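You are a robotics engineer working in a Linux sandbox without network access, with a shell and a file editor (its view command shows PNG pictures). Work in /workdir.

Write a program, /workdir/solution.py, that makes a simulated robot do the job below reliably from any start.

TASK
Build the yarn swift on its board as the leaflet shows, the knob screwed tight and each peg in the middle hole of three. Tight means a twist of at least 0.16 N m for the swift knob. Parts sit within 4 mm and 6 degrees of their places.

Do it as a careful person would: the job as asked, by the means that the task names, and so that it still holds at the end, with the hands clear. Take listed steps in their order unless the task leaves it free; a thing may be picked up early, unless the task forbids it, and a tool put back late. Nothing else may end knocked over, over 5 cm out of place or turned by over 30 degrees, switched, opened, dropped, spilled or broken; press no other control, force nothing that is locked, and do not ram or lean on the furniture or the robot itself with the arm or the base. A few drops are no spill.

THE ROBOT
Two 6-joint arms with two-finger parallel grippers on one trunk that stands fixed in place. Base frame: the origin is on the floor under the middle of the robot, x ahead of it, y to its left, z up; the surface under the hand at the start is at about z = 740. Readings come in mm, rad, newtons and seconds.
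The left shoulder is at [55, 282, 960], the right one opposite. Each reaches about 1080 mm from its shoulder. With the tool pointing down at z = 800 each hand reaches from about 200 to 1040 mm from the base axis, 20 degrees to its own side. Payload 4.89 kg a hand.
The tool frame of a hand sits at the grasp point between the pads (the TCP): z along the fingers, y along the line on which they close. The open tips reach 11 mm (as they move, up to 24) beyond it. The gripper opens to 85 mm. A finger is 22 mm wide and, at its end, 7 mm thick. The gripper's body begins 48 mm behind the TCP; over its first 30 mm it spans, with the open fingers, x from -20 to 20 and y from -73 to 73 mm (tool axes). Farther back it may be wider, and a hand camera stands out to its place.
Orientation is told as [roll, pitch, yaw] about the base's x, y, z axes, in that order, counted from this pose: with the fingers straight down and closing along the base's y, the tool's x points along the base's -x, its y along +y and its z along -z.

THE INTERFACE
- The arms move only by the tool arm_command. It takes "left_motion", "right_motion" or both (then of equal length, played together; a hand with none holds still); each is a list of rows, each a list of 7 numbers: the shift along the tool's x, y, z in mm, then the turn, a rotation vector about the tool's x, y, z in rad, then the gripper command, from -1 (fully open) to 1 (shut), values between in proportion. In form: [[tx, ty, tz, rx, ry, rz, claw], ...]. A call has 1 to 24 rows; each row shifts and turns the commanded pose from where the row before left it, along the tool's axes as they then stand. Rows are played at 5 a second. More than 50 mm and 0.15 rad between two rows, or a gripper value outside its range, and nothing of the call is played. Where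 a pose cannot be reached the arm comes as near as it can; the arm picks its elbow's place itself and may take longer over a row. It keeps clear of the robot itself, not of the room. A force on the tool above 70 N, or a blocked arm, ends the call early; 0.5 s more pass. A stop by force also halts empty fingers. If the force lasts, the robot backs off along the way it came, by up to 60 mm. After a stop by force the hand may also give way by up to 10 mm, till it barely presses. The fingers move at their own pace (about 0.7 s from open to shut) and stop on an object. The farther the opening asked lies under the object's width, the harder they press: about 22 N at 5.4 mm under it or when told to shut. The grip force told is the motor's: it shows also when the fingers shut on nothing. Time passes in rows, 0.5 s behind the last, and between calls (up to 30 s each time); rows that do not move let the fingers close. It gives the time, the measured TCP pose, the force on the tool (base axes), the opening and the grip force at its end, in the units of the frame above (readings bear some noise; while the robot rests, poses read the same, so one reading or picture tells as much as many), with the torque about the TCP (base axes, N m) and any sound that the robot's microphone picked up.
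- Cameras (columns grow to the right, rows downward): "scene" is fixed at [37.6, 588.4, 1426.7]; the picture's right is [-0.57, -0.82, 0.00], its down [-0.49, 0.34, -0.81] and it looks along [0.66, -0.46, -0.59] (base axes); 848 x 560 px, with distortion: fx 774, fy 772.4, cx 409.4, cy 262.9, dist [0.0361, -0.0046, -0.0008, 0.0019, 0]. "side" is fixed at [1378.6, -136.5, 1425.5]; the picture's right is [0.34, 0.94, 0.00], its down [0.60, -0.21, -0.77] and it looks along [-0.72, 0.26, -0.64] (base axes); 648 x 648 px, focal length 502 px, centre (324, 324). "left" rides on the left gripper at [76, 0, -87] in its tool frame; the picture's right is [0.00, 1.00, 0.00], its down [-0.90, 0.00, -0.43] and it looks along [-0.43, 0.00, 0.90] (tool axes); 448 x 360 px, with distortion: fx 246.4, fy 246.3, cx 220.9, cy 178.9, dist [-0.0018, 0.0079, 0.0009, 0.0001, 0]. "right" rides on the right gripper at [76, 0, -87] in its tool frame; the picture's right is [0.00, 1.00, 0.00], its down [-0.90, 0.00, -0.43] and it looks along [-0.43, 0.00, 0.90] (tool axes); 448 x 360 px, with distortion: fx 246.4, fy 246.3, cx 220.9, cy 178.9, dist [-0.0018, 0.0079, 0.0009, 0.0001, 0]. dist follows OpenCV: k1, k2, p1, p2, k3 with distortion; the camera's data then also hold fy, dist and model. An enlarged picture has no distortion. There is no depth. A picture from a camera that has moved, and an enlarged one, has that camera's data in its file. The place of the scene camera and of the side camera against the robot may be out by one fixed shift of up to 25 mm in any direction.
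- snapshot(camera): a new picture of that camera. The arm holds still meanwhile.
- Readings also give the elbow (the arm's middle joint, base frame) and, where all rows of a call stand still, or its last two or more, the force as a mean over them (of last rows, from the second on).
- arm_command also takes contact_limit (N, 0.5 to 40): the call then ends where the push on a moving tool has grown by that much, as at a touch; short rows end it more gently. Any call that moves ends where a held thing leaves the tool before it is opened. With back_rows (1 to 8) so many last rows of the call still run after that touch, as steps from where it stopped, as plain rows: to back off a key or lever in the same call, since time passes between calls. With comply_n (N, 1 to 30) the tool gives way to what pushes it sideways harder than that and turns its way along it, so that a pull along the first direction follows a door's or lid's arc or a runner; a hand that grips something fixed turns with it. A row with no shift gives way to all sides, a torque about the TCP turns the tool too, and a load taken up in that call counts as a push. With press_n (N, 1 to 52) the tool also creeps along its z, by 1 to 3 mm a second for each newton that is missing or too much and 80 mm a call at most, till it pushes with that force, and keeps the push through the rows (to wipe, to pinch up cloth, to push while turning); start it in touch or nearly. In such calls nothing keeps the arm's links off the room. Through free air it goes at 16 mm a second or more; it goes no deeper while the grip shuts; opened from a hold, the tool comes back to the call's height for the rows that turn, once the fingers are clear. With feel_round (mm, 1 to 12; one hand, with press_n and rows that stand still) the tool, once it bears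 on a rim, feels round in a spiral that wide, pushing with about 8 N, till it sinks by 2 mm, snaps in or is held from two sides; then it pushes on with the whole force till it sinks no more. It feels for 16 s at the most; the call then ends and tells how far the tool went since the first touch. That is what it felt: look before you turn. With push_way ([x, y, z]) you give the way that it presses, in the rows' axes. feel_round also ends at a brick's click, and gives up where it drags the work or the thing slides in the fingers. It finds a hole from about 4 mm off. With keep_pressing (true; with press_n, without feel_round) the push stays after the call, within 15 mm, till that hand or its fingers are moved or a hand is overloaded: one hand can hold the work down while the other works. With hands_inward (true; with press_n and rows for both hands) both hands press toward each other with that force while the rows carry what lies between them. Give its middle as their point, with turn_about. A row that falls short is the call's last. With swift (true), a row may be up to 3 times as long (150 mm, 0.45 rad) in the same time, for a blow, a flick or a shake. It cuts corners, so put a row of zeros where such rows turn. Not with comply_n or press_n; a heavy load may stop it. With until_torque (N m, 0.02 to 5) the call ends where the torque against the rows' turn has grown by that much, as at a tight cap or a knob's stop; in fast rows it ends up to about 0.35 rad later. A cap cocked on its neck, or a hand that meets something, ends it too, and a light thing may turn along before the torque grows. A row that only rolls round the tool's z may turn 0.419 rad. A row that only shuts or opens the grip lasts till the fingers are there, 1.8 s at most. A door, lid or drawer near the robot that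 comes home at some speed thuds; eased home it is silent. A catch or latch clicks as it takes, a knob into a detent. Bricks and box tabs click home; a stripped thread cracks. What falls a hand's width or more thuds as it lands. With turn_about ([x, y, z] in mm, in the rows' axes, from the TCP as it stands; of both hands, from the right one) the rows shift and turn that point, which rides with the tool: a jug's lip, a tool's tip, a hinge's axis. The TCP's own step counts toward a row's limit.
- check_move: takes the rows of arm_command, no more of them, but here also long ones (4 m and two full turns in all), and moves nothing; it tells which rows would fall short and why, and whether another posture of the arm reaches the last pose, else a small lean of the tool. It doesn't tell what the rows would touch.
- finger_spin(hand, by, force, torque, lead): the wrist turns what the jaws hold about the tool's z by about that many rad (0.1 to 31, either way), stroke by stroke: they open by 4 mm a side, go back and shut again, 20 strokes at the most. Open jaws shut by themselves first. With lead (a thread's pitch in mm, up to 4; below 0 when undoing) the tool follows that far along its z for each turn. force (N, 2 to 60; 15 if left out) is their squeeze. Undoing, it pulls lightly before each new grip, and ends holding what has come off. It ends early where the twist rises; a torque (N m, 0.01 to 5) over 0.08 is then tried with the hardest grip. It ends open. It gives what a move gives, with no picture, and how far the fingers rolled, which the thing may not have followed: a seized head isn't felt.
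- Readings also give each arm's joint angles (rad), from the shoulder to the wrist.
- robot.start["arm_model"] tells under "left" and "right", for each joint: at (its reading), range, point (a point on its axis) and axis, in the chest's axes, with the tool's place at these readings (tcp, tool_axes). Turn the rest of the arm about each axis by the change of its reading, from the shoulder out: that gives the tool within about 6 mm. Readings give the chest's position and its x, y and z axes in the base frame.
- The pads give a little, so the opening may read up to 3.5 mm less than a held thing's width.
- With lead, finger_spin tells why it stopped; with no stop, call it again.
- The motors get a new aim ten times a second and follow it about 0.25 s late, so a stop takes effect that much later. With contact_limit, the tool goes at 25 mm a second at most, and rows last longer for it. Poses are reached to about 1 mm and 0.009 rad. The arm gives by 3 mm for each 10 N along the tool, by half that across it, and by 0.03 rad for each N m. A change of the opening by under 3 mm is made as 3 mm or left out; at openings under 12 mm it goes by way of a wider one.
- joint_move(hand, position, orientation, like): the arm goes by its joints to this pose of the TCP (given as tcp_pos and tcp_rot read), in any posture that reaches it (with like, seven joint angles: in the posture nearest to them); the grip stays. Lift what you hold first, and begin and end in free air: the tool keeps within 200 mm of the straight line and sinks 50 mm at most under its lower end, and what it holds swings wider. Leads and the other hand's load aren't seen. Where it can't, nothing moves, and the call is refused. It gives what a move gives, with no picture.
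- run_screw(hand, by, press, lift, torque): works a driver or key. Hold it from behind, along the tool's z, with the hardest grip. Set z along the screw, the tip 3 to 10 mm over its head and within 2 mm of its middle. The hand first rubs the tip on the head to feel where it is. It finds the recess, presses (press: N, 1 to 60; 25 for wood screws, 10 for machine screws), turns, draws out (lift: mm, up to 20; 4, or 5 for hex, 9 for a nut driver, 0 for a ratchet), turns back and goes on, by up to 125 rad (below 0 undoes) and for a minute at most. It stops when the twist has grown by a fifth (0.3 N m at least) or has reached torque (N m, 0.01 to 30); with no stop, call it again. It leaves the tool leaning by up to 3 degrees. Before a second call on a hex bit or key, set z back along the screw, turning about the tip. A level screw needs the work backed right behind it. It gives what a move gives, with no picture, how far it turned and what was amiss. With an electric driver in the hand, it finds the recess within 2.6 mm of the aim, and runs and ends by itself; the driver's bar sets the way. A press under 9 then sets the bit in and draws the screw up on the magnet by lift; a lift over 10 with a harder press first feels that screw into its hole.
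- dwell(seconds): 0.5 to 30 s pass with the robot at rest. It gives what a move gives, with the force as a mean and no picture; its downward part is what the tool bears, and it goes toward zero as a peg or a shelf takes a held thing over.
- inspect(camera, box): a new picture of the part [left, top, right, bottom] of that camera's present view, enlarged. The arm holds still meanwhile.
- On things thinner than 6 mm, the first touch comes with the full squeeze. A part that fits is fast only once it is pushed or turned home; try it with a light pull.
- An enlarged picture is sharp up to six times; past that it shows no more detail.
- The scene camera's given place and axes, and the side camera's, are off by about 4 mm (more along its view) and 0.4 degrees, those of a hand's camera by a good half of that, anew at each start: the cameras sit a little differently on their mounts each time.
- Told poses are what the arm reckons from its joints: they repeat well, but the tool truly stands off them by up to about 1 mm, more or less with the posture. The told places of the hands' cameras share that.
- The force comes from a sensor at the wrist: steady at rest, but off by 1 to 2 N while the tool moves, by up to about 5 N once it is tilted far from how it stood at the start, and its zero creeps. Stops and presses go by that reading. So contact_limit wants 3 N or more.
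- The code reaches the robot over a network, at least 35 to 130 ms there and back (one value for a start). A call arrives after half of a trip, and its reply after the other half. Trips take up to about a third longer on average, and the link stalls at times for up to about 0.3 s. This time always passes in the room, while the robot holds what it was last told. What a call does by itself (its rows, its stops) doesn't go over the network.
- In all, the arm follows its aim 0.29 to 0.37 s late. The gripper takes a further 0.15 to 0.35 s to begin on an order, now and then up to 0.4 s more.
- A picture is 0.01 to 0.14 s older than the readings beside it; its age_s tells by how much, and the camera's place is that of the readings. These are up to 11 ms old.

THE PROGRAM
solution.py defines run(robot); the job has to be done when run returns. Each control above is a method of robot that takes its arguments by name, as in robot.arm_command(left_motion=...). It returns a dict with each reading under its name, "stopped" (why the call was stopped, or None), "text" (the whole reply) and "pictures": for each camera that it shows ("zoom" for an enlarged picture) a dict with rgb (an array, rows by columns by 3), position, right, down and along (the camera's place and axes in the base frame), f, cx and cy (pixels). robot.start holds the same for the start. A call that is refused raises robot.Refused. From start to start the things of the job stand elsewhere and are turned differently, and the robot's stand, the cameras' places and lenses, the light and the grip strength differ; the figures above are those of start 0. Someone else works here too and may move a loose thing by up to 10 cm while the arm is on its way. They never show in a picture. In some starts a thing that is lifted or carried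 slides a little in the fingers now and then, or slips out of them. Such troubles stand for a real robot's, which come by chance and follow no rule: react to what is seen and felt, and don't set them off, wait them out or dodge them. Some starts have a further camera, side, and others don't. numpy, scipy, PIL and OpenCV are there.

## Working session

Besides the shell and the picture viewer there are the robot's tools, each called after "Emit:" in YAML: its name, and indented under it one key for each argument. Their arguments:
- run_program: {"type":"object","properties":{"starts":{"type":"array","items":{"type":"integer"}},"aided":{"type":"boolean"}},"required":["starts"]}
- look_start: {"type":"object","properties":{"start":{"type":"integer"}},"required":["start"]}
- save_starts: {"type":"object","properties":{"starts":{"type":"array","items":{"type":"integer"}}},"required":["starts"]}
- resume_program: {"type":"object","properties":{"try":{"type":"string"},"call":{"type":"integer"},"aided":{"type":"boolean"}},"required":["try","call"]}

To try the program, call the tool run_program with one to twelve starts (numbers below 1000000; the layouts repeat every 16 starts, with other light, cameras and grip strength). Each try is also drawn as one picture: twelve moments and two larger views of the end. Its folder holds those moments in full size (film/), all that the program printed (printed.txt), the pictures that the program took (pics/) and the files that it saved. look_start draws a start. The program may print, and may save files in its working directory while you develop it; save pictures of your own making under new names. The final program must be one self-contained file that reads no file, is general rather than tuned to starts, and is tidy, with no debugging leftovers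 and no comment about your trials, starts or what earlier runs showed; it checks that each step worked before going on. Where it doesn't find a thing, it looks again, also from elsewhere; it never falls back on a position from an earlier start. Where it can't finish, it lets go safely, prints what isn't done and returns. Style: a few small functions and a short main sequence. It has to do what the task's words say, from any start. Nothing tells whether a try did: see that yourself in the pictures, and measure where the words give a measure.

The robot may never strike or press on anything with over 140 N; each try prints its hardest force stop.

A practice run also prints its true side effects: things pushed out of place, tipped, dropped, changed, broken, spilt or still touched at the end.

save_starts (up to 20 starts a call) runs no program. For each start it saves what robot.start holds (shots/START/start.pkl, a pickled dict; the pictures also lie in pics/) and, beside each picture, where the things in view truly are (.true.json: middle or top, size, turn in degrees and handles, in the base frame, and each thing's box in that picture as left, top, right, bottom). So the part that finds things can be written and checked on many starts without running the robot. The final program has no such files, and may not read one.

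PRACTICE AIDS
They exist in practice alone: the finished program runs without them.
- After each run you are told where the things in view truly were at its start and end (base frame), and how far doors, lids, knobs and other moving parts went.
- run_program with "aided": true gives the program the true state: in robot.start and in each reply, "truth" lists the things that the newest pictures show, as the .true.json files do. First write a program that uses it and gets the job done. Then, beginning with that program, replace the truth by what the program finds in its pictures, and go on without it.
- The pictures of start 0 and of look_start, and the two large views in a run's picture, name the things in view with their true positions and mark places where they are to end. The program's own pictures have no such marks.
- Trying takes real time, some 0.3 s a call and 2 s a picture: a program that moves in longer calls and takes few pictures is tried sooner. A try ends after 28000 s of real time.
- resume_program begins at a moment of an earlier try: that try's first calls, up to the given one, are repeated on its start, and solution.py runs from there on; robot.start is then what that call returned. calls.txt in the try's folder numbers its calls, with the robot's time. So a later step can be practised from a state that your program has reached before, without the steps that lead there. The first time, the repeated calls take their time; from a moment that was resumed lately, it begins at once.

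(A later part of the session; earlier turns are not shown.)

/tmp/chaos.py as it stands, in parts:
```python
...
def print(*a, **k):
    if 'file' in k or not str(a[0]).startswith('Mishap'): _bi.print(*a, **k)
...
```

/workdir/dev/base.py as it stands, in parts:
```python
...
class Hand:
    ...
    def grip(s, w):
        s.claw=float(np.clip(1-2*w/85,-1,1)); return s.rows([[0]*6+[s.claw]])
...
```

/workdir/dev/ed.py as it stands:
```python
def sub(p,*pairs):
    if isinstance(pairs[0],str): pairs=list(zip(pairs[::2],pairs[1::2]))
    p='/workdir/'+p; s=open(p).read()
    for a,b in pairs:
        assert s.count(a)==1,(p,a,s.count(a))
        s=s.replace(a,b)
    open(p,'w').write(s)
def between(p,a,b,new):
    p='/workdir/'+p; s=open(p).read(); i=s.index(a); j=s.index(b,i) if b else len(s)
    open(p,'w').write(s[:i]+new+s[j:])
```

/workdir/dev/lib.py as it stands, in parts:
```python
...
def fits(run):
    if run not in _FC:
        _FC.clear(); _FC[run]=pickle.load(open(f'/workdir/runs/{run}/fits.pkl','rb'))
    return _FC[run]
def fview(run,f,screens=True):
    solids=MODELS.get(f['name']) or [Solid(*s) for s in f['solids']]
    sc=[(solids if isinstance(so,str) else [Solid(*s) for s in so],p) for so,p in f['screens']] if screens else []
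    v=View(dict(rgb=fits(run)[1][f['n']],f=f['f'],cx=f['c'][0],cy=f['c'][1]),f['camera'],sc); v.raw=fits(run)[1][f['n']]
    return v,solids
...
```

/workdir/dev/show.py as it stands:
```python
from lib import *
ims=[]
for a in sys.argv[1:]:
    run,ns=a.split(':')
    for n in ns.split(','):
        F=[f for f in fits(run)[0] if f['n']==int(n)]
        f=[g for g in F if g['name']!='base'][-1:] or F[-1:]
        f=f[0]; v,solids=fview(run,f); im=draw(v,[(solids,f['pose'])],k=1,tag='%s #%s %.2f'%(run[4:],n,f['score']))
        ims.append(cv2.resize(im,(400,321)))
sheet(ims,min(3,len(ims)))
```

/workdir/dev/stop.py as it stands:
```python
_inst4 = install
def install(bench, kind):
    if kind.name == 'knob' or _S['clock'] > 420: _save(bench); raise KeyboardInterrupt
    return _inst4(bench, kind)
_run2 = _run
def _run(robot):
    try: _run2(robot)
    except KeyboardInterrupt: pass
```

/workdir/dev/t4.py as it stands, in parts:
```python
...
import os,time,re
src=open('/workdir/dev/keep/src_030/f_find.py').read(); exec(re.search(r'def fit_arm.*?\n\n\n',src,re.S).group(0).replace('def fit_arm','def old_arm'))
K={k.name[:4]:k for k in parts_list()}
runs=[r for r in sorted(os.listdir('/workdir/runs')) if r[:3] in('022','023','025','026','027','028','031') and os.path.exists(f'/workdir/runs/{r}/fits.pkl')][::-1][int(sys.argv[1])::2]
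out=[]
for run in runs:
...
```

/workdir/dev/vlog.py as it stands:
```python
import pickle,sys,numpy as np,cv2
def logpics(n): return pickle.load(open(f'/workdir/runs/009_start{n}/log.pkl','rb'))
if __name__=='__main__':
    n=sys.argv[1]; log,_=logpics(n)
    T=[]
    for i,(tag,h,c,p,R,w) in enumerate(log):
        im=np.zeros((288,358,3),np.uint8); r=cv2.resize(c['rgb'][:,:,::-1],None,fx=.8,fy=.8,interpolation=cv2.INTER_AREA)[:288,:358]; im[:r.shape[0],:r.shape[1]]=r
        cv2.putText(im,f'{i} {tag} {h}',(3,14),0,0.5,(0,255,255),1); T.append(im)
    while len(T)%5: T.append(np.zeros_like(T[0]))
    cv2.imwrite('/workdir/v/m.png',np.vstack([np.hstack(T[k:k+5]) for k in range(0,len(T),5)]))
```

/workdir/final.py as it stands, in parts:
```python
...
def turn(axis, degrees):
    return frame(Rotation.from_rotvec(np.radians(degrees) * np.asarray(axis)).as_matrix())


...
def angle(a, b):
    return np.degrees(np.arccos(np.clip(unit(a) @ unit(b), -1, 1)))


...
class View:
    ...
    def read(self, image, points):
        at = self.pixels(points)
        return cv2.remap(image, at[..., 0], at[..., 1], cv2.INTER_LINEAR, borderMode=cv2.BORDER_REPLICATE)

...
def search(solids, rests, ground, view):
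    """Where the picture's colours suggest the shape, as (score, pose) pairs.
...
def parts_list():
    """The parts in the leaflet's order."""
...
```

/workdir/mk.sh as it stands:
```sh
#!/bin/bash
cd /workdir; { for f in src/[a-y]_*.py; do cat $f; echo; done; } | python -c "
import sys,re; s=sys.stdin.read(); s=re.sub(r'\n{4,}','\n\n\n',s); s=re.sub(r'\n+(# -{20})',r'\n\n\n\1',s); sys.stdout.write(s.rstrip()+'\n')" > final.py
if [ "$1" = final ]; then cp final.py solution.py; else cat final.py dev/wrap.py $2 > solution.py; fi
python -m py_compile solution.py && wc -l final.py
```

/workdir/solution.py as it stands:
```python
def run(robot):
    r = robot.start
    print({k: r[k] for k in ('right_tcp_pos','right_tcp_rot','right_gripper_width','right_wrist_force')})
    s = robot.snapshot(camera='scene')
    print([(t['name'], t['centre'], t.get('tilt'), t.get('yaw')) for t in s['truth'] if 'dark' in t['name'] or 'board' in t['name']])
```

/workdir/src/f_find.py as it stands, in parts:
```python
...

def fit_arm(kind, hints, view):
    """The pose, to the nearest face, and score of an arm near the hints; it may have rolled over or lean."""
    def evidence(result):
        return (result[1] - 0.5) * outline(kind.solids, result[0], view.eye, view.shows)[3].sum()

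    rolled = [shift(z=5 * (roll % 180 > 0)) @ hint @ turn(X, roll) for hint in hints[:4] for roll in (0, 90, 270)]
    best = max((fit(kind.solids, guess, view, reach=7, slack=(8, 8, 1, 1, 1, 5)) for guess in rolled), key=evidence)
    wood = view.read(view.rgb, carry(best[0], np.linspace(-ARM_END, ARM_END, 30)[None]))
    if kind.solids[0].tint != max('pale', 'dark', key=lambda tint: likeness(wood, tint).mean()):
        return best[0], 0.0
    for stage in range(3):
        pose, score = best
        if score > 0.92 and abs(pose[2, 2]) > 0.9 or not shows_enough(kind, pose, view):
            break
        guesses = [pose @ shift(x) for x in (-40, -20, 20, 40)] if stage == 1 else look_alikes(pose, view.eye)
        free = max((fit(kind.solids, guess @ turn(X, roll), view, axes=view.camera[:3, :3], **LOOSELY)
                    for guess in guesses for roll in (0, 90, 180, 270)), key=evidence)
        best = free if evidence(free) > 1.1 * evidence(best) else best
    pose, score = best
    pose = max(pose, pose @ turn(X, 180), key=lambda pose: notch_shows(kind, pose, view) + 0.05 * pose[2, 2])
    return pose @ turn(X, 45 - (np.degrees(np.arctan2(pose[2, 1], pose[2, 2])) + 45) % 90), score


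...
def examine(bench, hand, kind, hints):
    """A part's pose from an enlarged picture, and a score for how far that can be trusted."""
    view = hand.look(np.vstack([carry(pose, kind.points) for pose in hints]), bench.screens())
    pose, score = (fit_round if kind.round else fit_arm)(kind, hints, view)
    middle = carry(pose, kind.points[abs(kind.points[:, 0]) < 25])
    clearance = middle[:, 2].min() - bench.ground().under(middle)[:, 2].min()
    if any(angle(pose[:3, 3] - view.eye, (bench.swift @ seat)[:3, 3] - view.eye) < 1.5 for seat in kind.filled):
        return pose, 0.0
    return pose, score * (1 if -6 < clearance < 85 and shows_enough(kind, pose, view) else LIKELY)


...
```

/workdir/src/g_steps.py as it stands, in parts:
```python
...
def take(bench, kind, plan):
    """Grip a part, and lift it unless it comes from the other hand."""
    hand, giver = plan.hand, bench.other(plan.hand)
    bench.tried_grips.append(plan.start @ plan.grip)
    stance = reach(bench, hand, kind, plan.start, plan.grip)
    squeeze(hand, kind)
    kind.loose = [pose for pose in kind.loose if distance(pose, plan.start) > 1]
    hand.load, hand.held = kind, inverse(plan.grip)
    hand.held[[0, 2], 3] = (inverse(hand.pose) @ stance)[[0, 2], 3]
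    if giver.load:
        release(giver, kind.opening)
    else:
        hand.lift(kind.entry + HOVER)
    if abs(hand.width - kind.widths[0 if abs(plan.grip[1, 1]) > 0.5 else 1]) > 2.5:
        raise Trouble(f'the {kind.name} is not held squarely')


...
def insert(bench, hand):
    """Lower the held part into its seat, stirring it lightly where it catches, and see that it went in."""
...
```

```bash
cd /workdir; ./mk.sh x dev/stop.py; cat summ.py | head -40
```

```text
1327 final.py
#!/usr/bin/env python
"""compact summary of try folders: summ.py 011 [-v]"""
import sys,glob,re,collections,os
for d in sorted(glob.glob('/workdir/runs/%s*'%sys.argv[1]),key=lambda d:int(d.split('start')[1])):
    if not os.path.exists(d+'/log.txt'): print(d,'no log'); continue
    L=open(d+'/log.txt').read().split('\n'); n=int(d.split('start')[1])
    step=''; sc=collections.defaultdict(list); tw=[]; out=[]; fmax=0; plans=[]; last=None; stirs=0
    for i,l in enumerate(L):
        m=re.match(r'\s*([\d.]+) (.*)',l)
        if not m:
            if l.strip(): out.append('   '+l[:160])
            continue
        t,r=m.groups()
        if r.startswith('> '): step=r[2:]
        elif r.startswith('! '):
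            msg=r.split(' ',2)[2]
            if last!=(t,msg): out.append('   %s %s'%(t,r))
            last=(t,msg)
        elif 'fit#' in r:
            w=r.split()
            if not step.startswith(('survey','calib')): sc[w[1]].append(float(w[2]))
        elif r.strip().startswith('twist'): tw.append(r.split()[1])
        elif r.strip().startswith('plan'):
            w=r.split(); plans.append('%s%s'%(w[1][0],w[5]))
        elif r.strip().startswith('stroke'): plans.append('['+' '.join(r.split()[1:])+']')
        elif r.strip().startswith('cmd'):
            f=re.search(r' f \[([^\]]*)\]',r); F=sum(float(x)**2 for x in f.group(1).split(','))**.5
            if not step.startswith(('wind','best_stroke')): fmax=max(fmax,F)
            if 'STOP' in r and 'until_torque' not in r: out.append('   %s stop in %s z%s F%.1f'%(t,step,re.search(r'([\d.]+)\] w',r).group(1),F))
            x=re.search(r"\[['\"](.*)\]$",r)
            if x: out.append('   %s %s: %s'%(t,step,x.group(1)[:110]))
    print('%s L%d t=%s Fmax %.0f | %s | tw %s | min'%(os.path.basename(d),n%16,t,fmax,' '.join(plans),' '.join(tw[-2:])+'(%d)'%len(tw)),' '.join('%s %.2f'%(k[:4],min(v)) for k,v in sc.items()))
    k=int(sys.argv[2]) if len(sys.argv)>2 else 8
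    for o in out[:k]: print(o)
    if len(out)>k: print('   ... %d more'%(len(out)-k))
```

Emit:
run_program:
  starts: [401,417,433,449,3025]
  aided: true

```text
start 401: the program ran to its end; ended at 266 s after 130 calls; force stops 0; side effects: none; picture: runs/035_start401/film.png
truly, at the start (base frame, mm): bearing washer middle [856.0, 93.0, 757.0], turned -56.0 degrees; pale swift arm middle [685.0, -40.0, 761.0], turned -90.0 degrees; dark swift arm middle [585.0, -60.0, 760.0], turned 95.0 degrees; swift peg middle [735.0, 230.0, 797.0], turned -90.0 degrees; swift peg middle [805.0, 230.0, 797.0], turned -90.0 degrees; swift peg middle [735.0, -310.0, 797.0], turned -90.0 degrees; swift peg middle [805.0, -310.0, 797.0], turned -90.0 degrees; swift knob middle [894.0, -345.0, 768.0], turned -118.0 degrees; orange t-shirt middle [731.0, 578.0, 772.0], its own corners (two of the hem, then the upper outer ends) [[736.0, 499.0, 741.0], [727.0, 571.0, 741.0], [829.0, 627.0, 741.0], [654.0, 523.0, 741.0]], the middle of its top edge [753.0, 662.0, 745.0], 20% lying open; swift board middle [755.0, -40.0, 755.0], turned -90.0 degrees; swift base middle [805.0, -40.0, 783.0], turned -90.0 degrees
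truly, at the end (base frame, mm): bearing washer middle [804.0, -40.0, 779.0], turned -104.0 degrees; pale swift arm middle [804.0, -41.0, 793.0], turned -95.0 degrees; dark swift arm middle [804.0, -41.0, 793.0], turned -5.0 degrees; swift peg middle [735.0, 230.0, 797.0], turned -90.0 degrees; swift peg middle [805.0, 230.0, 797.0], turned -90.0 degrees; swift peg middle [735.0, -310.0, 797.0], turned -90.0 degrees; swift peg middle [805.0, -310.0, 797.0], turned -90.0 degrees; swift knob middle [894.0, -345.0, 768.0], turned -118.0 degrees; swift base middle [805.0, -40.0, 783.0], turned -90.0 degrees; swift board middle [755.0, -40.0, 755.0], turned -90.0 degrees
Mishap: the dark arm is not held squarely.
clock 266 real 384 pics 60

start 417: the program ran to its end; ended at 184 s after 104 calls; force stops 0; side effects: none; picture: runs/035_start417/film.png
truly, at the start (base frame, mm): bearing washer middle [856.0, 93.0, 757.0], turned -56.0 degrees; pale swift arm middle [685.0, -40.0, 761.0], turned -90.0 degrees; dark swift arm middle [585.0, -60.0, 760.0], turned 95.0 degrees; swift peg middle [735.0, 230.0, 797.0], turned -90.0 degrees; swift peg middle [805.0, 230.0, 797.0], turned -90.0 degrees; swift peg middle [735.0, -310.0, 797.0], turned -90.0 degrees; swift peg middle [805.0, -310.0, 797.0], turned -90.0 degrees; swift knob middle [894.0, -345.0, 768.0], turned -118.0 degrees
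truly, at the end (base frame, mm): bearing washer middle [805.0, -41.0, 779.0], turned -79.0 degrees; pale swift arm middle [805.0, -41.0, 793.0], turned -89.0 degrees; dark swift arm middle [805.0, -41.0, 793.0], turned 1.0 degrees; swift peg middle [735.0, 230.0, 797.0], turned -90.0 degrees; swift peg middle [805.0, 230.0, 797.0], turned -90.0 degrees; swift peg middle [735.0, -310.0, 797.0], turned -90.0 degrees; swift peg middle [805.0, -310.0, 797.0], turned -90.0 degrees; swift knob middle [894.0, -345.0, 768.0], turned -118.0 degrees; swift base middle [805.0, -41.0, 783.0], turned -90.0 degrees; swift board middle [755.0, -40.0, 755.0], turned -90.0 degrees
clock 184 real 289 pics 47

start 433: the program ran to its end; ended at 184 s after 95 calls; force stops 0; side effects: none; picture: runs/035_start433/film.png
truly, at the start (base frame, mm): bearing washer middle [856.0, 93.0, 757.0], turned -56.0 degrees; pale swift arm middle [685.0, -40.0, 761.0], turned -90.0 degrees; dark swift arm middle [585.0, -60.0, 760.0], turned 95.0 degrees; swift peg middle [735.0, 230.0, 797.0], turned -90.0 degrees; swift peg middle [805.0, 230.0, 797.0], turned -90.0 degrees; swift peg middle [735.0, -310.0, 797.0], turned -90.0 degrees; swift peg middle [805.0, -310.0, 797.0], turned -90.0 degrees; swift knob middle [894.0, -345.0, 768.0], turned -118.0 degrees; swift board middle [755.0, -40.0, 755.0], turned -90.0 degrees
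truly, at the end (base frame, mm): bearing washer middle [804.0, -40.0, 779.0], turned -119.0 degrees; pale swift arm middle [804.0, -40.0, 793.0], turned -89.0 degrees; dark swift arm middle [804.0, -40.0, 793.0], turned 0.0 degrees; swift peg middle [735.0, 230.0, 797.0], turned -90.0 degrees; swift peg middle [805.0, 230.0, 797.0], turned -90.0 degrees; swift peg middle [735.0, -310.0, 797.0], turned -90.0 degrees; swift peg middle [805.0, -310.0, 797.0], turned -90.0 degrees; swift knob middle [894.0, -345.0, 768.0], turned -118.0 degrees; swift base middle [804.0, -40.0, 783.0], turned -90.0 degrees; swift board middle [755.0, -40.0, 755.0], turned -90.0 degrees
clock 183 real 290 pics 40

start 449: the program ran to its end; ended at 171 s after 91 calls; force stops 0; side effects: none; picture: runs/035_start449/film.png
truly, at the start (base frame, mm): bearing washer middle [856.0, 93.0, 757.0], turned -56.0 degrees; pale swift arm middle [685.0, -40.0, 761.0], turned -90.0 degrees; dark swift arm middle [585.0, -60.0, 760.0], turned 95.0 degrees; swift peg middle [735.0, 230.0, 797.0], turned -90.0 degrees; swift peg middle [805.0, 230.0, 797.0], turned -90.0 degrees; swift peg middle [735.0, -310.0, 797.0], turned -90.0 degrees; swift peg middle [805.0, -310.0, 797.0], turned -90.0 degrees; swift knob middle [894.0, -345.0, 768.0], turned -118.0 degrees; orange t-shirt middle [731.0, 578.0, 772.0], its own corners (two of the hem, then the upper outer ends) [[736.0, 499.0, 741.0], [727.0, 571.0, 741.0], [829.0, 627.0, 741.0], [654.0, 523.0, 741.0]], the middle of its top edge [753.0, 662.0, 745.0], 20% lying open; swift board middle [755.0, -40.0, 755.0], turned -90.0 degrees; swift base middle [805.0, -40.0, 783.0], turned -90.0 degrees; yellow tea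 towel middle [963.0, -542.0, 748.0], its own corners [[811.0, -497.0, 741.0], [813.0, -628.0, 741.0], [858.0, -587.0, 745.0], [1024.0, -434.0, 741.0]], 35% lying open
truly, at the end (base frame, mm): bearing washer middle [805.0, -40.0, 779.0], turned -115.0 degrees; pale swift arm middle [805.0, -41.0, 793.0], turned -90.0 degrees; dark swift arm middle [805.0, -41.0, 793.0], turned 0.0 degrees; swift peg middle [735.0, 230.0, 797.0], turned -90.0 degrees; swift peg middle [805.0, 230.0, 797.0], turned -90.0 degrees; swift peg middle [735.0, -310.0, 797.0], turned -90.0 degrees; swift peg middle [805.0, -310.0, 797.0], turned -90.0 degrees; swift knob middle [894.0, -345.0, 768.0], turned -118.0 degrees; swift base middle [805.0, -40.0, 783.0], turned -90.0 degrees; swift board middle [755.0, -40.0, 755.0], turned -90.0 degrees
clock 171 real 262 pics 38

start 3025: the program ran to its end; ended at 202 s after 100 calls; force stops 0; side effects: none; picture: runs/035_start3025/film.png
truly, at the start (base frame, mm): bearing washer middle [856.0, 93.0, 757.0], turned -56.0 degrees; pale swift arm middle [685.0, -40.0, 761.0], turned -90.0 degrees; dark swift arm middle [585.0, -60.0, 760.0], turned 95.0 degrees; swift peg middle [735.0, 230.0, 797.0], turned -90.0 degrees; swift peg middle [805.0, 230.0, 797.0], turned -90.0 degrees; swift peg middle [735.0, -310.0, 797.0], turned -90.0 degrees; swift peg middle [805.0, -310.0, 797.0], turned -90.0 degrees; swift knob middle [894.0, -345.0, 768.0], turned -118.0 degrees; swift board middle [755.0, -40.0, 755.0], turned -90.0 degrees; swift base middle [805.0, -40.0, 783.0], turned -90.0 degrees
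truly, at the end (base frame, mm): bearing washer middle [804.0, -40.0, 779.0], turned -85.0 degrees; pale swift arm middle [804.0, -40.0, 793.0], turned -91.0 degrees; dark swift arm middle [804.0, -41.0, 799.0], turned -1.0 degrees; swift peg middle [735.0, 230.0, 797.0], turned -90.0 degrees; swift peg middle [805.0, 230.0, 797.0], turned -90.0 degrees; swift peg middle [735.0, -310.0, 797.0], turned -90.0 degrees; swift peg middle [805.0, -310.0, 797.0], turned -90.0 degrees; swift knob middle [894.0, -345.0, 768.0], turned -118.0 degrees; swift base middle [804.0, -40.0, 783.0], turned -90.0 degrees; swift board middle [755.0, -40.0, 755.0], turned -90.0 degrees
clock 202 real 326 pics 43
```

```bash
cd /workdir; ./summ.py 035; sed -n '/> install dark/,$p' runs/035_start3025/log.txt | cut -c1-190 | head -50; echo; sed -n '/> install dark/,$p' runs/035_start401/log.txt | cut -c1-190 | head -24; for r in 417 433 449; do sed -n '/> take dark/,/> put/p' runs/035_start$r/log.txt | cut -c1-150 | tail -7; done
```

```text
035_start401 L1 t=265.9 Fmax 2 | l-0 r-0 r-0 r-0 | tw (0) | min base 0.72 wash 0.77 pale 0.92 dark 0.95
   165.3 ! take the dark arm is not held squarely
   175.3 stop in set_down right z781.4 F1.4
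035_start417 L1 t=184.0 Fmax 3 | l-0 r-0 r-0 | tw (0) | min base 0.68 wash 0.72 pale 0.92 dark 0.94
   172.1 stop in line_up right z824.0 F1.1
   176.2 stop in line_up right z823.8 F1.1
035_start433 L1 t=183.4 Fmax 2 | l-0 r-0 r-0 | tw (0) | min base 0.73 wash 0.73 pale 0.93 dark 0.95
   137.6 stop in line_up right z827.7 F0.5
   171.1 stop in line_up right z825.0 F1.4
   175.9 stop in line_up right z816.8 F1.0
035_start449 L1 t=170.9 Fmax 3 | l-0 r-0 r-0 | tw (0) | min base 0.65 wash 0.72 pale 0.81 dark 0.95
   159.3 stop in line_up right z823.5 F0.5
   163.4 stop in line_up right z823.3 F0.8
035_start3025 L1 t=201.9 Fmax 3 | l-0 r-0 r-0 | tw (0) | min base 0.65 wash 0.70 pale 0.85 dark 0.84
   151.2 stop in line_up right z830.5 F1.6
   189.9 stop in line_up right z832.2 F1.9
   194.5 stop in line_up right z829.8 F0.3
 159.7 > install dark arm
 159.7 > choose dark arm
 159.7   plan right cost 34.9 inlean -0 grip [-32.    0.   28.7] from [587.1 -69.5 754.2] tilt 0.8 hd 95.8 to [803.4 -38.9 793.6] tilt 0.3 hd -0.4
 159.7 > take dark arm
 162.4    cmd r 2  [803.7, -9.2, 859.6] w 41.2 f [0.0, 0.0, 0.0] mz 0.01 q4 0.83 q7 -1.22  
 165.5    cmd r 12  [590.6, -103.1, 826.9] w 41.2 f [0.3, 0.4, 0.2] mz 0.01 q4 1.78 q7 -1.36  
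 165.5   fit#37 dark 0.84 [585.5 -66.3 755.8] tilt 21.8 hd 95.1 moved [-1.6  3.3  1.6] err [ 0.5 -6.3 -4.2] true tilt 20 yaw 95.0
 167.4    cmd r 2  [588.3, -96.7, 816.0] w 41.2 f [-0.1, -0.3, 0.2] mz 0.0 q4 1.77 q7 -1.32  
 169.7    cmd r 8 {'contact_limit': 6} [588.3, -96.8, 785.6] w 41.2 f [0.1, -0.1, 0.4] mz 0.0 q4 1.78 q7 -1.31  
 171.4    cmd r 2  [587.8, -96.5, 786.1] w 30.0 f [-1.7, 0.0, 2.6] mz 0.02 q4 1.78 q7 -1.31  
 173.0    cmd r 4  [588.6, -96.7, 821.4] w 29.6 f [-0.2, 0.1, -1.6] mz 0.0 q4 1.76 q7 -1.31  
 173.0 > put right
 178.8    cmd r 24  [758.6, -42.5, 961.8] w 29.6 f [-0.4, 0.2, -1.7] mz -0.03 q4 0.97 q7 0.22  
 181.3    cmd r 9  [771.2, -38.4, 859.0] w 29.6 f [-0.1, -0.8, -1.3] mz -0.01 q4 1.04 q7 0.33  
 181.3 > insert right
 181.3 > line_up right
 181.3   fit#38 dark 0.90 [809.6 -38.  827.1] tilt 1.6 hd -0.2 moved [ 6.1  0.8 -2.9] err [ 0.6  2.  -6.9] true tilt 18 yaw 0.0
 181.3   fit#38 base 0.94 [803.9 -39.1 752.8] tilt 0.1 hd -0.4 moved [ 0.3 -0.3 -0.3] err [-0.1 -0.1  1.3] true tilt 0 yaw -90.0 pale [(-90.0, 0)]
 183.4    cmd r 3  [767.1, -39.2, 851.5] w 29.6 f [0.3, -0.1, -1.4] mz 0.01 q4 1.04 q7 0.34  
 183.4   fit#39 dark 0.89 [804.6 -38.7 817.5] tilt 0.8 hd -0.6 moved [ 0.3  0.1 -1. ] err [ 0.6  2.3 -7.5] true tilt 18 yaw -1.0
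 183.4   fit#39 base 0.94 [803.7 -39.  752.6] tilt 0.2 hd -0.5 moved [-0.2  0.1 -0.5] err [-0.3  0.   1.1] true tilt 0 yaw -90.0 pale [(-90.0, 0)]
 184.9    cmd r 2  [765.8, -40.0, 851.8] w 29.6 f [0.4, 0.3, -1.4] mz 0.0 q4 1.06 q7 0.34  
 184.9   fit#40 dark 0.90 [803.7 -39.2 818.3] tilt 0.7 hd -0.6 moved [-0.   0.  -0.4] err [ 0.7  1.8 -7.7] true tilt 18 yaw -1.0
 184.9   fit#40 base 0.94 [803.8 -38.9 752.8] tilt 0.3 hd -0.5 moved [ 0.1  0.1 -0.3] err [-0.2  0.1  1.3] true tilt 0 yaw -90.0 pale [(-90.0, 0)]
 186.3    cmd r 2  [765.8, -40.0, 851.7] w 29.6 f [0.4, 0.2, -1.3] mz 0.0 q4 1.06 q7 0.34  
 186.3   fit#41 dark 0.92 [803.7 -39.1 818.2] tilt 0.7 hd -0.6 moved [ 0.1 -0.  -0. ] err [ 0.7  1.9 -7.8] true tilt 18 yaw -1.0
 186.3   fit#41 base 0.93 [803.8 -38.8 752.8] tilt 0.2 hd -0.5 moved [-0.   0.1 -0.3] err [-0.2  0.2  1.3] true tilt 0 yaw -90.0 pale [(-90.0, 0)]
 189.9    cmd r 14 {'contact_limit': 5} [766.3, -39.8, 832.2] w 29.6 f [-0.6, -0.3, -1.8] mz -0.01 q4 1.08 q7 0.34 STOP stopped in row 13 (right hand): the force on the tool changed by as mu
 192.9    cmd r 11  [766.4, -39.5, 832.0] w 29.6 f [0.1, -0.4, -1.7] mz 0.0 q4 1.08 q7 0.34  
 194.5    cmd r 4 {'contact_limit': 5} [766.1, -39.5, 829.8] w 29.6 f [0.1, 0.3, 0.0] mz 0.01 q4 1.09 q7 0.34 STOP stopped in row 4 (right hand): the force on the tool changed by as much as 
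 197.4    cmd r 11  [766.2, -39.4, 829.5] w 29.6 f [0.0, -0.5, -1.3] mz 0.0 q4 1.09 q7 0.34  
 198.8    cmd r 3 {'contact_limit': 5} [766.3, -38.9, 826.6] w 29.6 f [0.0, 1.9, -1.6] mz 0.06 q4 1.09 q7 0.34  
 198.8   fit#42 dark 0.92 [804.2 -37.9 793.7] tilt 0.1 hd -0.5 moved [-0.1  0.   0.3] err [ 0.2  2.1 -7.3] true tilt 17 yaw -1.0
 198.8   fit#42 base 0.93 [804.  -39.8 752.6] tilt 0.2 hd -0.7 moved [ 0.2 -1.  -0.5] err [-0.   0.2  1.1] true tilt 0 yaw -90.0 pale [(-91.0, 0)]
 198.8 > release right
 200.6    cmd r 2  [766.7, -39.6, 827.1] w 41.6 f [0.1, -0.2, 0.0] mz 0.0 q4 1.09 q7 0.34  
 201.9    cmd r 3  [766.1, -39.6, 872.0] w 41.6 f [0.1, 0.1, -0.4] mz 0.0 q4 1.05 q7 0.34  
 201.9   fit#43 dark 0.90 [804.2 -38.8 793.5] tilt 0.1 hd -0.8 moved [ 0.1  1.  -0.1] err [ 0.2  2.2 -5.5] true tilt 12 yaw -1.0
 201.9 SAVED 100 [0, 0, 0, 1, 4]

 151.0 > install dark arm
 151.0 > choose dark arm
 151.0   plan right cost 5.9 inlean -0 grip [-45.    0.   17.7] from [583.6 -62.4 759.1] tilt 1.8 hd 95.1 to [804.4 -40.9 792.6] tilt 0.3 hd -5.1
 151.0 > take dark arm
 154.4    cmd r 2  [807.1, -9.6, 856.9] w 41.4 f [-0.5, 0.3, -0.7] mz 0.0 q4 0.79 q7 -1.14  
 157.9    cmd r 13  [587.4, -105.1, 824.7] w 41.4 f [0.9, -0.7, 0.1] mz 0.0 q4 1.78 q7 -1.33  
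 157.9   fit#38 dark 0.98 [584.6 -60.9 758.7] tilt 19.0 hd 95.0 moved [ 1.   1.5 -0.4] err [-0.4 -0.9 -1.3] true tilt 20 yaw 95.0
 159.5    cmd r 2  [588.3, -104.3, 808.1] w 41.4 f [-0.5, 0.9, 0.5] mz 0.02 q4 1.78 q7 -1.33  
 161.8    cmd r 8 {'contact_limit': 6} [588.3, -105.2, 777.6] w 41.4 f [0.4, 0.4, -0.5] mz 0.01 q4 1.80 q7 -1.33  
 163.6    cmd r 2  [588.2, -105.1, 777.5] w 32.3 f [0.3, 0.4, -0.4] mz -0.02 q4 1.80 q7 -1.33  
 165.3    cmd r 5  [588.3, -105.3, 813.9] w 32.3 f [0.5, 0.1, -1.8] mz -0.02 q4 1.78 q7 -1.33  
 165.3 ! take the dark arm is not held squarely
 165.3 ! install the dark arm is not held squarely
 165.3 > free_hands
 166.4    cmd l 2  [448.7, 420.4, 1099.5] w 53.6 f [-0.4, 0.0, -0.2] mz 0.0 q4 1.94 q7 -0.35  
 167.6    cmd r 2  [588.4, -105.3, 813.9] w 32.3 f [0.5, 0.0, -1.9] mz -0.01 q4 1.78 q7 -1.33  
 169.1    cmd r 4  [588.4, -105.6, 849.8] w 32.3 f [0.3, 0.0, -1.9] mz -0.01 q4 1.76 q7 -1.33  
 169.1 > set_down right
 173.0    cmd r 15  [592.4, -74.0, 792.6] w 32.3 f [-0.3, 0.3, -0.6] mz 0.01 q4 1.75 q7 -0.43  
 175.3    cmd r 9 {'contact_limit': 4} [592.4, -74.4, 781.4] w 31.2 f [-0.3, 0.2, -1.4] mz 0.01 q4 1.76 q7 -0.43 STOP stopped in row 9 (right hand): the force on the tool changed by as much 
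 175.3 > release right
 177.1    cmd r 2  [592.5, -74.4, 781.5] w 41.0 f [-0.6, -0.1, -0.5] mz 0.01 q4 1.76 q7 -0.43  
 178.4    cmd r 3  [592.3, -74.3, 826.1] w 41.0 f [-0.7, -0.4, -0.9] mz -0.02 q4 1.73 q7 -0.43  
 178.4 > survey
 148.1    cmd r 12  [587.6, -103.7, 823.6] w 41.5 f [0.6, -0.1, 0.5] mz 0.0 q4 1.78 q7 -1.33  
 148.1   fit#41 dark 0.96 [584.6 -60.4 759.2] tilt 19.2 hd 95.1 moved [ 0.3  0.3 -0.2] err [-0.4 -0.4 -0.8] true tilt 20 yaw 95.0
 149.7    cmd r 2  [588.9, -103.8, 808.4] w 41.5 f [0.7, -0.1, 0.6] mz 0.0 q4 1.79 q7 -1.33  
 152.0    cmd r 8 {'contact_limit': 6} [588.1, -104.7, 778.2] w 41.5 f [0.4, -0.1, 0.5] mz 0.01 q4 1.80 q7 -1.33  
 153.7    cmd r 2  [588.0, -104.7, 778.3] w 32.0 f [0.0, 0.0, 0.6] mz -0.01 q4 1.80 q7 -1.33  
 155.4    cmd r 5  [587.9, -105.2, 814.0] w 27.9 f [0.5, 0.1, -1.8] mz -0.02 q4 1.78 q7 -1.33  
 155.4 > put right
 151.3    cmd r 12  [586.2, -104.1, 823.1] w 41.0 f [0.2, 0.0, 0.6] mz 0.02 q4 1.78 q7 -1.32  
 151.3   fit#35 dark 0.98 [585.2 -60.4 758.9] tilt 19.2 hd 94.9 moved [ 2.4  1.  -0.1] err [ 0.2 -0.4 -1.1] true tilt 20 yaw 95.0
 153.1    cmd r 2  [588.5, -103.2, 807.9] w 41.0 f [-0.2, 0.7, 0.5] mz 0.01 q4 1.78 q7 -1.32  
 155.2    cmd r 7 {'contact_limit': 6} [589.4, -105.0, 778.0] w 41.0 f [-0.3, 0.4, -0.4] mz 0.02 q4 1.80 q7 -1.33  
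 156.7    cmd r 2  [589.2, -105.0, 777.8] w 28.1 f [-0.7, 1.2, -0.1] mz 0.04 q4 1.80 q7 -1.32  
 158.2    cmd r 4  [589.5, -105.0, 813.9] w 28.1 f [0.0, -0.1, -1.1] mz 0.0 q4 1.78 q7 -1.32  
 158.2 > put right
 138.9    cmd r 12  [587.6, -105.4, 823.2] w 41.2 f [-0.2, 0.9, -0.4] mz -0.01 q4 1.78 q7 -1.32  
 138.9   fit#33 dark 0.99 [585.1 -60.9 759.3] tilt 18.3 hd 95.0 moved [ 2.2  1.3 -0.1] err [ 0.1 -0.9 -0.7] true tilt 20 yaw 95.0
 140.5    cmd r 2  [589.3, -103.7, 808.8] w 41.2 f [-0.1, 0.0, -0.1] mz -0.01 q4 1.78 q7 -1.33  
 142.7    cmd r 8 {'contact_limit': 6} [588.4, -104.5, 778.5] w 41.2 f [-0.4, 0.7, 0.2] mz 0.0 q4 1.80 q7 -1.32  
 144.2    cmd r 2  [588.3, -104.6, 778.5] w 32.0 f [-0.8, 0.8, 0.2] mz -0.01 q4 1.80 q7 -1.32  
 145.7    cmd r 4  [588.4, -105.1, 814.8] w 28.1 f [-0.6, 0.4, -2.4] mz -0.03 q4 1.78 q7 -1.32  
 145.7 > put right
```

```bash
cd /workdir; export OMP_NUM_THREADS=1 OPENBLAS_NUM_THREADS=1; grep -E "fit#.* dark" runs/035_start3025/log.txt | head -12 | cut -c1-170; python - <<'E'
import glob,re,collections,numpy as np
W=collections.defaultdict(list)
for f in sorted(glob.glob('runs/0[23]*/log.txt')):
    L=open(f).read().split('\n'); kind=None; last=None
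    for l in L:
        m=re.search(r'> take (.*)',l)
        if m: kind=m.group(1); continue
        if kind and ' cmd ' in l: last=float(re.search(r'\] w ([\d.]+)',l).group(1))
        elif kind and (' > ' in l or ' ! ' in l):
            if 'release' in l: continue
            if '> put' in l or '> set_down' in l or 'squarely' in l: W[kind].append(last)
            kind=None
for k,v in W.items():
    v=np.array(v); print(k,len(v),dict(zip(*[x.tolist() for x in np.unique((v*2).round()/2,return_counts=True)])))
E
cd dev; python show.py 035_start3025:37,38,42,43
```

```text
  24.1   fit#9 dark 0.79 [583.6 -58.9 768.3] tilt 90.0 hd 94.7 moved [-1.1  0.5 18.2] err [-1.4  1.1  8.3] true tilt 20 yaw 95.0
  24.1   fit#10 dark 0.48 [578.2  21.1 750.7] tilt 0.1 hd 95.3 moved [-0.6 17.4  0.6] err [-6.8 81.1 -9.3] true tilt 20 yaw 95.0
  24.1   fit#11 dark 0.47 [ 593.1 -193.3  792.6] tilt 2.4 hd 95.0 moved [-6.2 16.1 30.5] err [   8.1 -133.3   32.6] true tilt 20 yaw 95.0
  64.5   fit#21 dark 0.69 [584.4 -60.8 760. ] tilt 1.7 hd 95.1 moved [ -0.3 -25.4   9.9] err [-0.6 -0.8 -0. ] true tilt 20 yaw 95.0
  64.5   fit#22 dark 0.95 [587.1 -69.5 754.2] tilt 0.8 hd 95.8 moved [-0.5 22.8 -7.8] err [ 2.1 -9.5 -5.8] true tilt 20 yaw 95.0
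 165.5   fit#37 dark 0.84 [585.5 -66.3 755.8] tilt 21.8 hd 95.1 moved [-1.6  3.3  1.6] err [ 0.5 -6.3 -4.2] true tilt 20 yaw 95.0
 181.3   fit#38 dark 0.90 [809.6 -38.  827.1] tilt 1.6 hd -0.2 moved [ 6.1  0.8 -2.9] err [ 0.6  2.  -6.9] true tilt 18 yaw 0.0
 183.4   fit#39 dark 0.89 [804.6 -38.7 817.5] tilt 0.8 hd -0.6 moved [ 0.3  0.1 -1. ] err [ 0.6  2.3 -7.5] true tilt 18 yaw -1.0
 184.9   fit#40 dark 0.90 [803.7 -39.2 818.3] tilt 0.7 hd -0.6 moved [-0.   0.  -0.4] err [ 0.7  1.8 -7.7] true tilt 18 yaw -1.0
 186.3   fit#41 dark 0.92 [803.7 -39.1 818.2] tilt 0.7 hd -0.6 moved [ 0.1 -0.  -0. ] err [ 0.7  1.9 -7.8] true tilt 18 yaw -1.0
 198.8   fit#42 dark 0.92 [804.2 -37.9 793.7] tilt 0.1 hd -0.5 moved [-0.1  0.   0.3] err [ 0.2  2.1 -7.3] true tilt 17 yaw -1.0
 201.9   fit#43 dark 0.90 [804.2 -38.8 793.5] tilt 0.1 hd -0.8 moved [ 0.1  1.  -0.1] err [ 0.2  2.2 -5.5] true tilt 12 yaw -1.0
washer 57 {39.5: 9, 40.0: 9, 40.5: 24, 41.0: 15}
pale arm 64 {28.0: 52, 31.5: 1, 41.0: 7, 41.5: 4}
dark arm 59 {27.5: 1, 28.0: 49, 29.0: 3, 29.5: 1, 32.5: 2, 41.0: 3}
knob 34 {31.0: 4, 31.5: 20, 32.0: 10}
peg 131 {17.0: 37, 17.5: 89, 18.0: 5}
```

View /workdir/v/m.png

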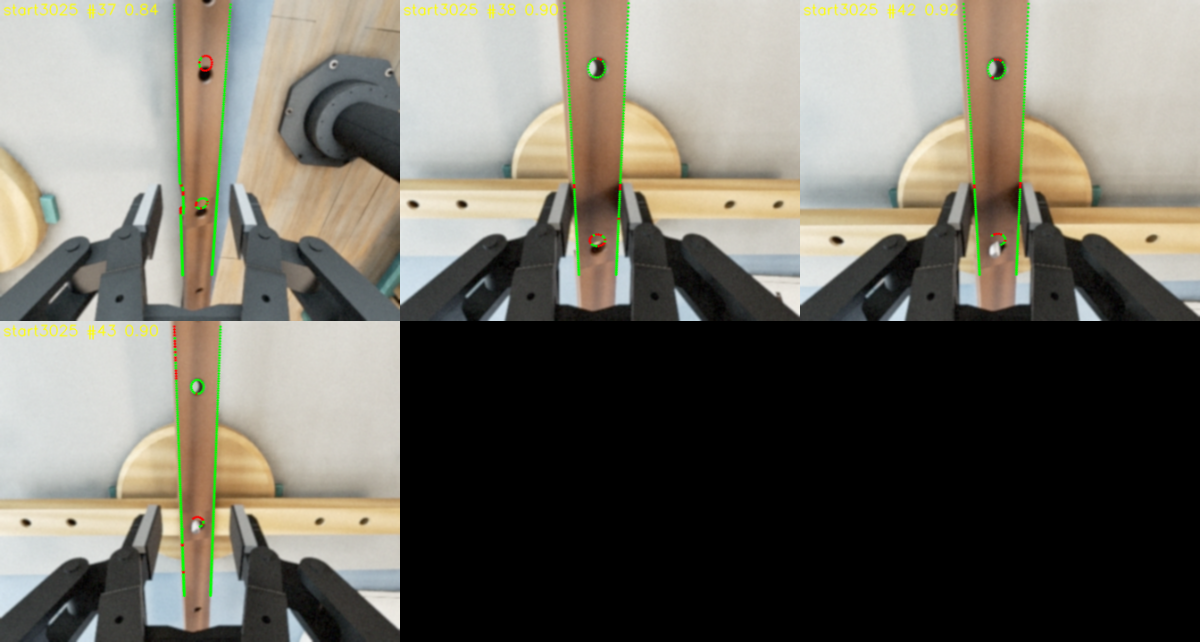

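```bash
cd /workdir; export OMP_NUM_THREADS=1 OPENBLAS_NUM_THREADS=1; cat > dev/t5.py <<'E'
from lib import *
import os,re
src=open('/workdir/src/f_find.py').read(); s=re.search(r'def fit_arm.*?\n\n\n',src,re.S).group(0)
exec(s.replace('def fit_arm','def raw_arm').replace("return pose @ turn(X, 45 - (np.degrees(np.arctan2(pose[2, 1], pose[2, 2])) + 45) % 90), score","return pose, score"))
K={k.name[:4]:k for k in parts_list()}
runs=[r for r in sorted(os.listdir('/workdir/runs')) if r[:3]>='019' and os.path.exists(f'/workdir/runs/{r}/fits.pkl')][::-1][int(sys.argv[1])::2]
for run in runs:
    for f in fits(run)[0]:
        if f['caller']=='examine' and f['name'] in('pale','dark') and f['truth'] and f['score']>0.7:
            v,s=fview(run,f); k=K[f['name']]; t=f['truth'][0]
            p,sc=raw_arm(k,[f['guess'],f['pose']],v); roll=np.degrees(np.arctan2(p[2,1],p[2,2])); off=(roll+45)%90-45
            if abs(off)>4 or 3<t['tilt']%90<87: print('%s #%d %s %.2f e%.1f roll %.0f pitch %.0f tilt %.0f true %s'%(run,f['n'],f['name'],sc,np.linalg.norm(p[:3,3]-t['centre']),roll,np.degrees(np.arcsin(p[2,0])),angle(p[:3,2],Z),t['tilt']),flush=True)
E
cd dev; timeout 560 python t5.py 0 >/tmp/a.txt & timeout 560 python t5.py 1 > /tmp/b.txt; wait; sort /tmp/a.txt /tmp/b.txt | sed 's/_start/_/'
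```

```text
019_1 #116 dark 0.98 e1.1 roll -14 pitch -2 tilt 14 true 20
019_1 #119 pale 0.95 e3.6 roll 167 pitch 1 tilt 167 true 180
019_1 #120 dark 0.93 e1.5 roll -13 pitch -2 tilt 13 true 20
019_1 #149 pale 0.99 e2.8 roll 164 pitch 0 tilt 164 true 180
019_1 #165 dark 0.98 e1.2 roll -14 pitch -2 tilt 14 true 20
019_1 #185 pale 0.99 e2.8 roll 165 pitch 0 tilt 165 true 180
019_1 #190 dark 0.99 e0.6 roll -15 pitch -2 tilt 15 true 20
019_1 #207 pale 0.96 e2.5 roll 163 pitch 0 tilt 163 true 180
019_1 #231 dark 0.98 e1.2 roll -14 pitch -2 tilt 14 true 20
019_1 #234 pale 0.95 e3.5 roll 167 pitch 1 tilt 167 true 180
019_1 #235 dark 0.95 e2.2 roll -7 pitch -2 tilt 8 true 20
019_1 #262 pale 0.96 e2.2 roll 164 pitch -0 tilt 164 true 180
019_1 #268 dark 0.98 e1.1 roll -15 pitch -2 tilt 15 true 20
019_1 #288 pale 0.99 e2.4 roll 164 pitch -0 tilt 164 true 180
019_1 #293 dark 0.98 e1.1 roll -15 pitch -2 tilt 15 true 20
019_1 #310 pale 0.96 e2.0 roll 165 pitch 0 tilt 165 true 180
019_1 #344 dark 0.92 e319.6 roll 88 pitch -0 tilt 88 true 20
019_1 #347 pale 0.94 e3.6 roll 167 pitch 0 tilt 167 true 180
019_1 #348 dark 0.96 e2.3 roll -9 pitch -2 tilt 9 true 20
019_1 #376 pale 0.95 e2.6 roll 164 pitch 0 tilt 164 true 180
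019_1 #396 dark 0.98 e1.4 roll -15 pitch -2 tilt 16 true 20
019_1 #46 pale 0.96 e2.7 roll 164 pitch -0 tilt 164 true 180
019_1 #70 dark 0.98 e1.1 roll -16 pitch -2 tilt 16 true 20
019_1 #87 pale 0.99 e2.6 roll 164 pitch -0 tilt 164 true 180
019_1 #9 dark 0.97 e1.6 roll -16 pitch -2 tilt 16 true 20
019_13 #55 pale 0.99 e1.4 roll -174 pitch -0 tilt 174 true 180
019_4 #173 dark 0.79 e184.3 roll -70 pitch 12 tilt 71 true 0
020_1 #57 dark 0.99 e1.2 roll -15 pitch -2 tilt 15 true 20
020_1 #9 dark 0.97 e2.7 roll -11 pitch -1 tilt 11 true 20
020_15 #65 pale 0.97 e2.0 roll -15 pitch 0 tilt 15 true 15
020_2 #62 pale 0.99 e2.7 roll 165 pitch -0 tilt 165 true 180
020_6 #63 pale 0.95 e1.5 roll -15 pitch 0 tilt 15 true 15
021_1 #116 dark 0.97 e1.2 roll -15 pitch -2 tilt 15 true 20
021_1 #137 pale 0.97 e2.9 roll 162 pitch -0 tilt 162 true 180
021_1 #144 dark 0.97 e1.1 roll -15 pitch -2 tilt 15 true 20
021_1 #162 pale 0.99 e3.3 roll 165 pitch -0 tilt 165 true 180
021_1 #174 dark 0.98 e1.1 roll -15 pitch -2 tilt 15 true 20
021_1 #213 dark 0.98 e1.2 roll -15 pitch -2 tilt 15 true 20
021_1 #41 dark 0.99 e0.9 roll -15 pitch -2 tilt 16 true 20
021_1 #9 dark 0.96 e2.4 roll -8 pitch -1 tilt 8 true 20
021_1 #93 dark 0.96 e2.2 roll -11 pitch -1 tilt 11 true 20
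021_2 #209 dark 0.94 e4.6 roll 17 pitch -7 tilt 18 true 16
021_2 #221 dark 0.98 e1.3 roll 18 pitch -8 tilt 19 true 16
021_2 #235 dark 0.99 e16.5 roll -51 pitch -11 tilt 52 true 52
021_2 #246 dark 0.86 e1.7 roll 37 pitch -2 tilt 37 true 51
021_2 #271 dark 0.90 e16.5 roll 76 pitch -7 tilt 76 true 51
021_2 #274 dark 0.97 e3.8 roll -1 pitch 11 tilt 11 true 14
021_2 #327 dark 0.96 e6.3 roll -2 pitch 10 tilt 11 true 14
021_2 #329 dark 0.96 e4.0 roll -1 pitch 11 tilt 11 true 14
021_6 #205 dark 0.89 e7.8 roll 1 pitch 10 tilt 10 true 13
021_6 #224 dark 0.96 e0.9 roll -1 pitch 13 tilt 13 true 13
021_6 #268 dark 0.78 e45.0 roll -2 pitch 7 tilt 7 true 13
021_6 #273 dark 0.83 e47.8 roll -20 pitch 11 tilt 23 true 13
021_7 #180 dark 0.98 e4.4 roll -14 pitch -7 tilt 16 true 15
021_7 #182 dark 0.95 e3.8 roll 15 pitch 7 tilt 17 true 15
021_7 #194 dark 0.95 e1.5 roll -1 pitch -7 tilt 7 true 15
027_0 #177 dark 0.73 e3.4 roll -1 pitch -3 tilt 3 true 5
027_0 #187 dark 0.99 e0.3 roll -2 pitch -3 tilt 4 true 5
027_12 #88 pale 0.92 e2.9 roll 161 pitch 0 tilt 161 true 180
027_15 #120 dark 0.95 e2.4 roll -3 pitch -13 tilt 13 true 13
027_15 #155 dark 0.99 e29.3 roll -1 pitch -6 tilt 6 true 13
027_15 #164 dark 0.95 e1.0 roll 0 pitch -12 tilt 12 true 13
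027_15 #166 dark 0.87 e7.2 roll -1 pitch -9 tilt 9 true 13
027_15 #169 dark 0.98 e1.6 roll -0 pitch -13 tilt 13 true 13
027_15 #188 dark 0.95 e1.9 roll 180 pitch -12 tilt 168 true 165
027_2 #161 dark 0.97 e2.1 roll -1 pitch 13 tilt 13 true 13
027_2 #49 pale 0.95 e3.2 roll -172 pitch 0 tilt 172 true 180
027_2 #76 pale 0.98 e3.2 roll 164 pitch -0 tilt 164 true 180
027_9 #96 pale 0.94 e3.2 roll 166 pitch -1 tilt 166 true 180
028_1 #9 dark 0.97 e2.8 roll -7 pitch -1 tilt 7 true 20
031_209 #52 dark 0.99 e1.0 roll -15 pitch -2 tilt 15 true 20
031_3025 #30 dark 0.98 e1.2 roll -15 pitch -2 tilt 15 true 20
033_3025 #16 dark 0.99 e0.3 roll -12 pitch -5 tilt 13 true 16
035_3025 #22 dark 0.98 e1.0 roll -12 pitch -2 tilt 13 true 20
035_3025 #9 dark 0.90 e13.4 roll 0 pitch -5 tilt 5 true 20
035_401 #22 dark 0.98 e2.7 roll -16 pitch -2 tilt 16 true 20
035_401 #9 dark 0.99 e2.0 roll -19 pitch -2 tilt 19 true 20
035_417 #22 dark 0.99 e1.1 roll -13 pitch -2 tilt 13 true 20
035_433 #21 dark 0.98 e2.8 roll -12 pitch -2 tilt 13 true 20
035_433 #9 dark 0.82 e10.3 roll -2 pitch 1 tilt 2 true 20
035_449 #9 dark 0.95 e3.1 roll -17 pitch -2 tilt 17 true 20
```

```bash
cd /workdir; export OMP_NUM_THREADS=1 OPENBLAS_NUM_THREADS=1; python - <<'E'
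import glob,re,collections,numpy as np
W=collections.defaultdict(list)
for f in sorted(glob.glob('runs/0[123]*/log.txt')):
    if f[5:8]<'019': continue
    L=open(f).read().split('\n')
    for i,l in enumerate(L):
        m=re.search(r'> take (.*arm)',l)
        if m:
            cmds=[]
            for k in L[i+1:]:
                if ' cmd ' in k: cmds.append(k)
                elif 'fit#' not in k: break
            if 'release' in k: W['handover'].append(float(re.search(r'\] w ([\d.]+)',cmds[-1]).group(1)))
            elif cmds and ('> ' in k or 'squarely' in k):
                ws=[float(re.search(r'\] w ([\d.]+)',c).group(1)) for c in cmds]
                j=[n for n,c in enumerate(cmds) if 'contact_limit' in c]
                if j and len(ws)>j[-1]+2: W['lifted'].append(ws[j[-1]+2] if ws[j[-1]+1]<36 else ws[min(j[-1]+3,len(ws)-1)])
for k,v in W.items(): print(k,len(v),dict(zip(*[x.tolist() for x in np.unique(np.round(v,1),return_counts=True)])))
E
```

```text
lifted 132 {18.0: 4, 27.6: 1, 27.9: 22, 28.0: 36, 28.1: 61, 28.3: 1, 28.8: 1, 29.2: 2, 29.6: 1, 31.6: 1, 32.3: 2}
handover 32 {18.0: 10, 18.1: 2, 18.2: 1, 18.5: 1, 27.9: 4, 28.0: 1, 28.1: 13}
```

```bash
cd /workdir; python - <<'E'
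import sys; sys.path.insert(0,'dev')
from ed import *
sub('src/g_steps.py',"""    if abs(hand.width - kind.widths[0 if abs(plan.grip[1, 1]) > 0.5 else 1]) > 2.5:
""","""    excess = hand.width - kind.widths[0 if abs(plan.grip[1, 1]) > 0.5 else 1]
    if not -2.5 < excess < (2.5 if kind.round else 1):
""")
E
./mk.sh x dev/stop.py
```

```text
1328 final.py
```

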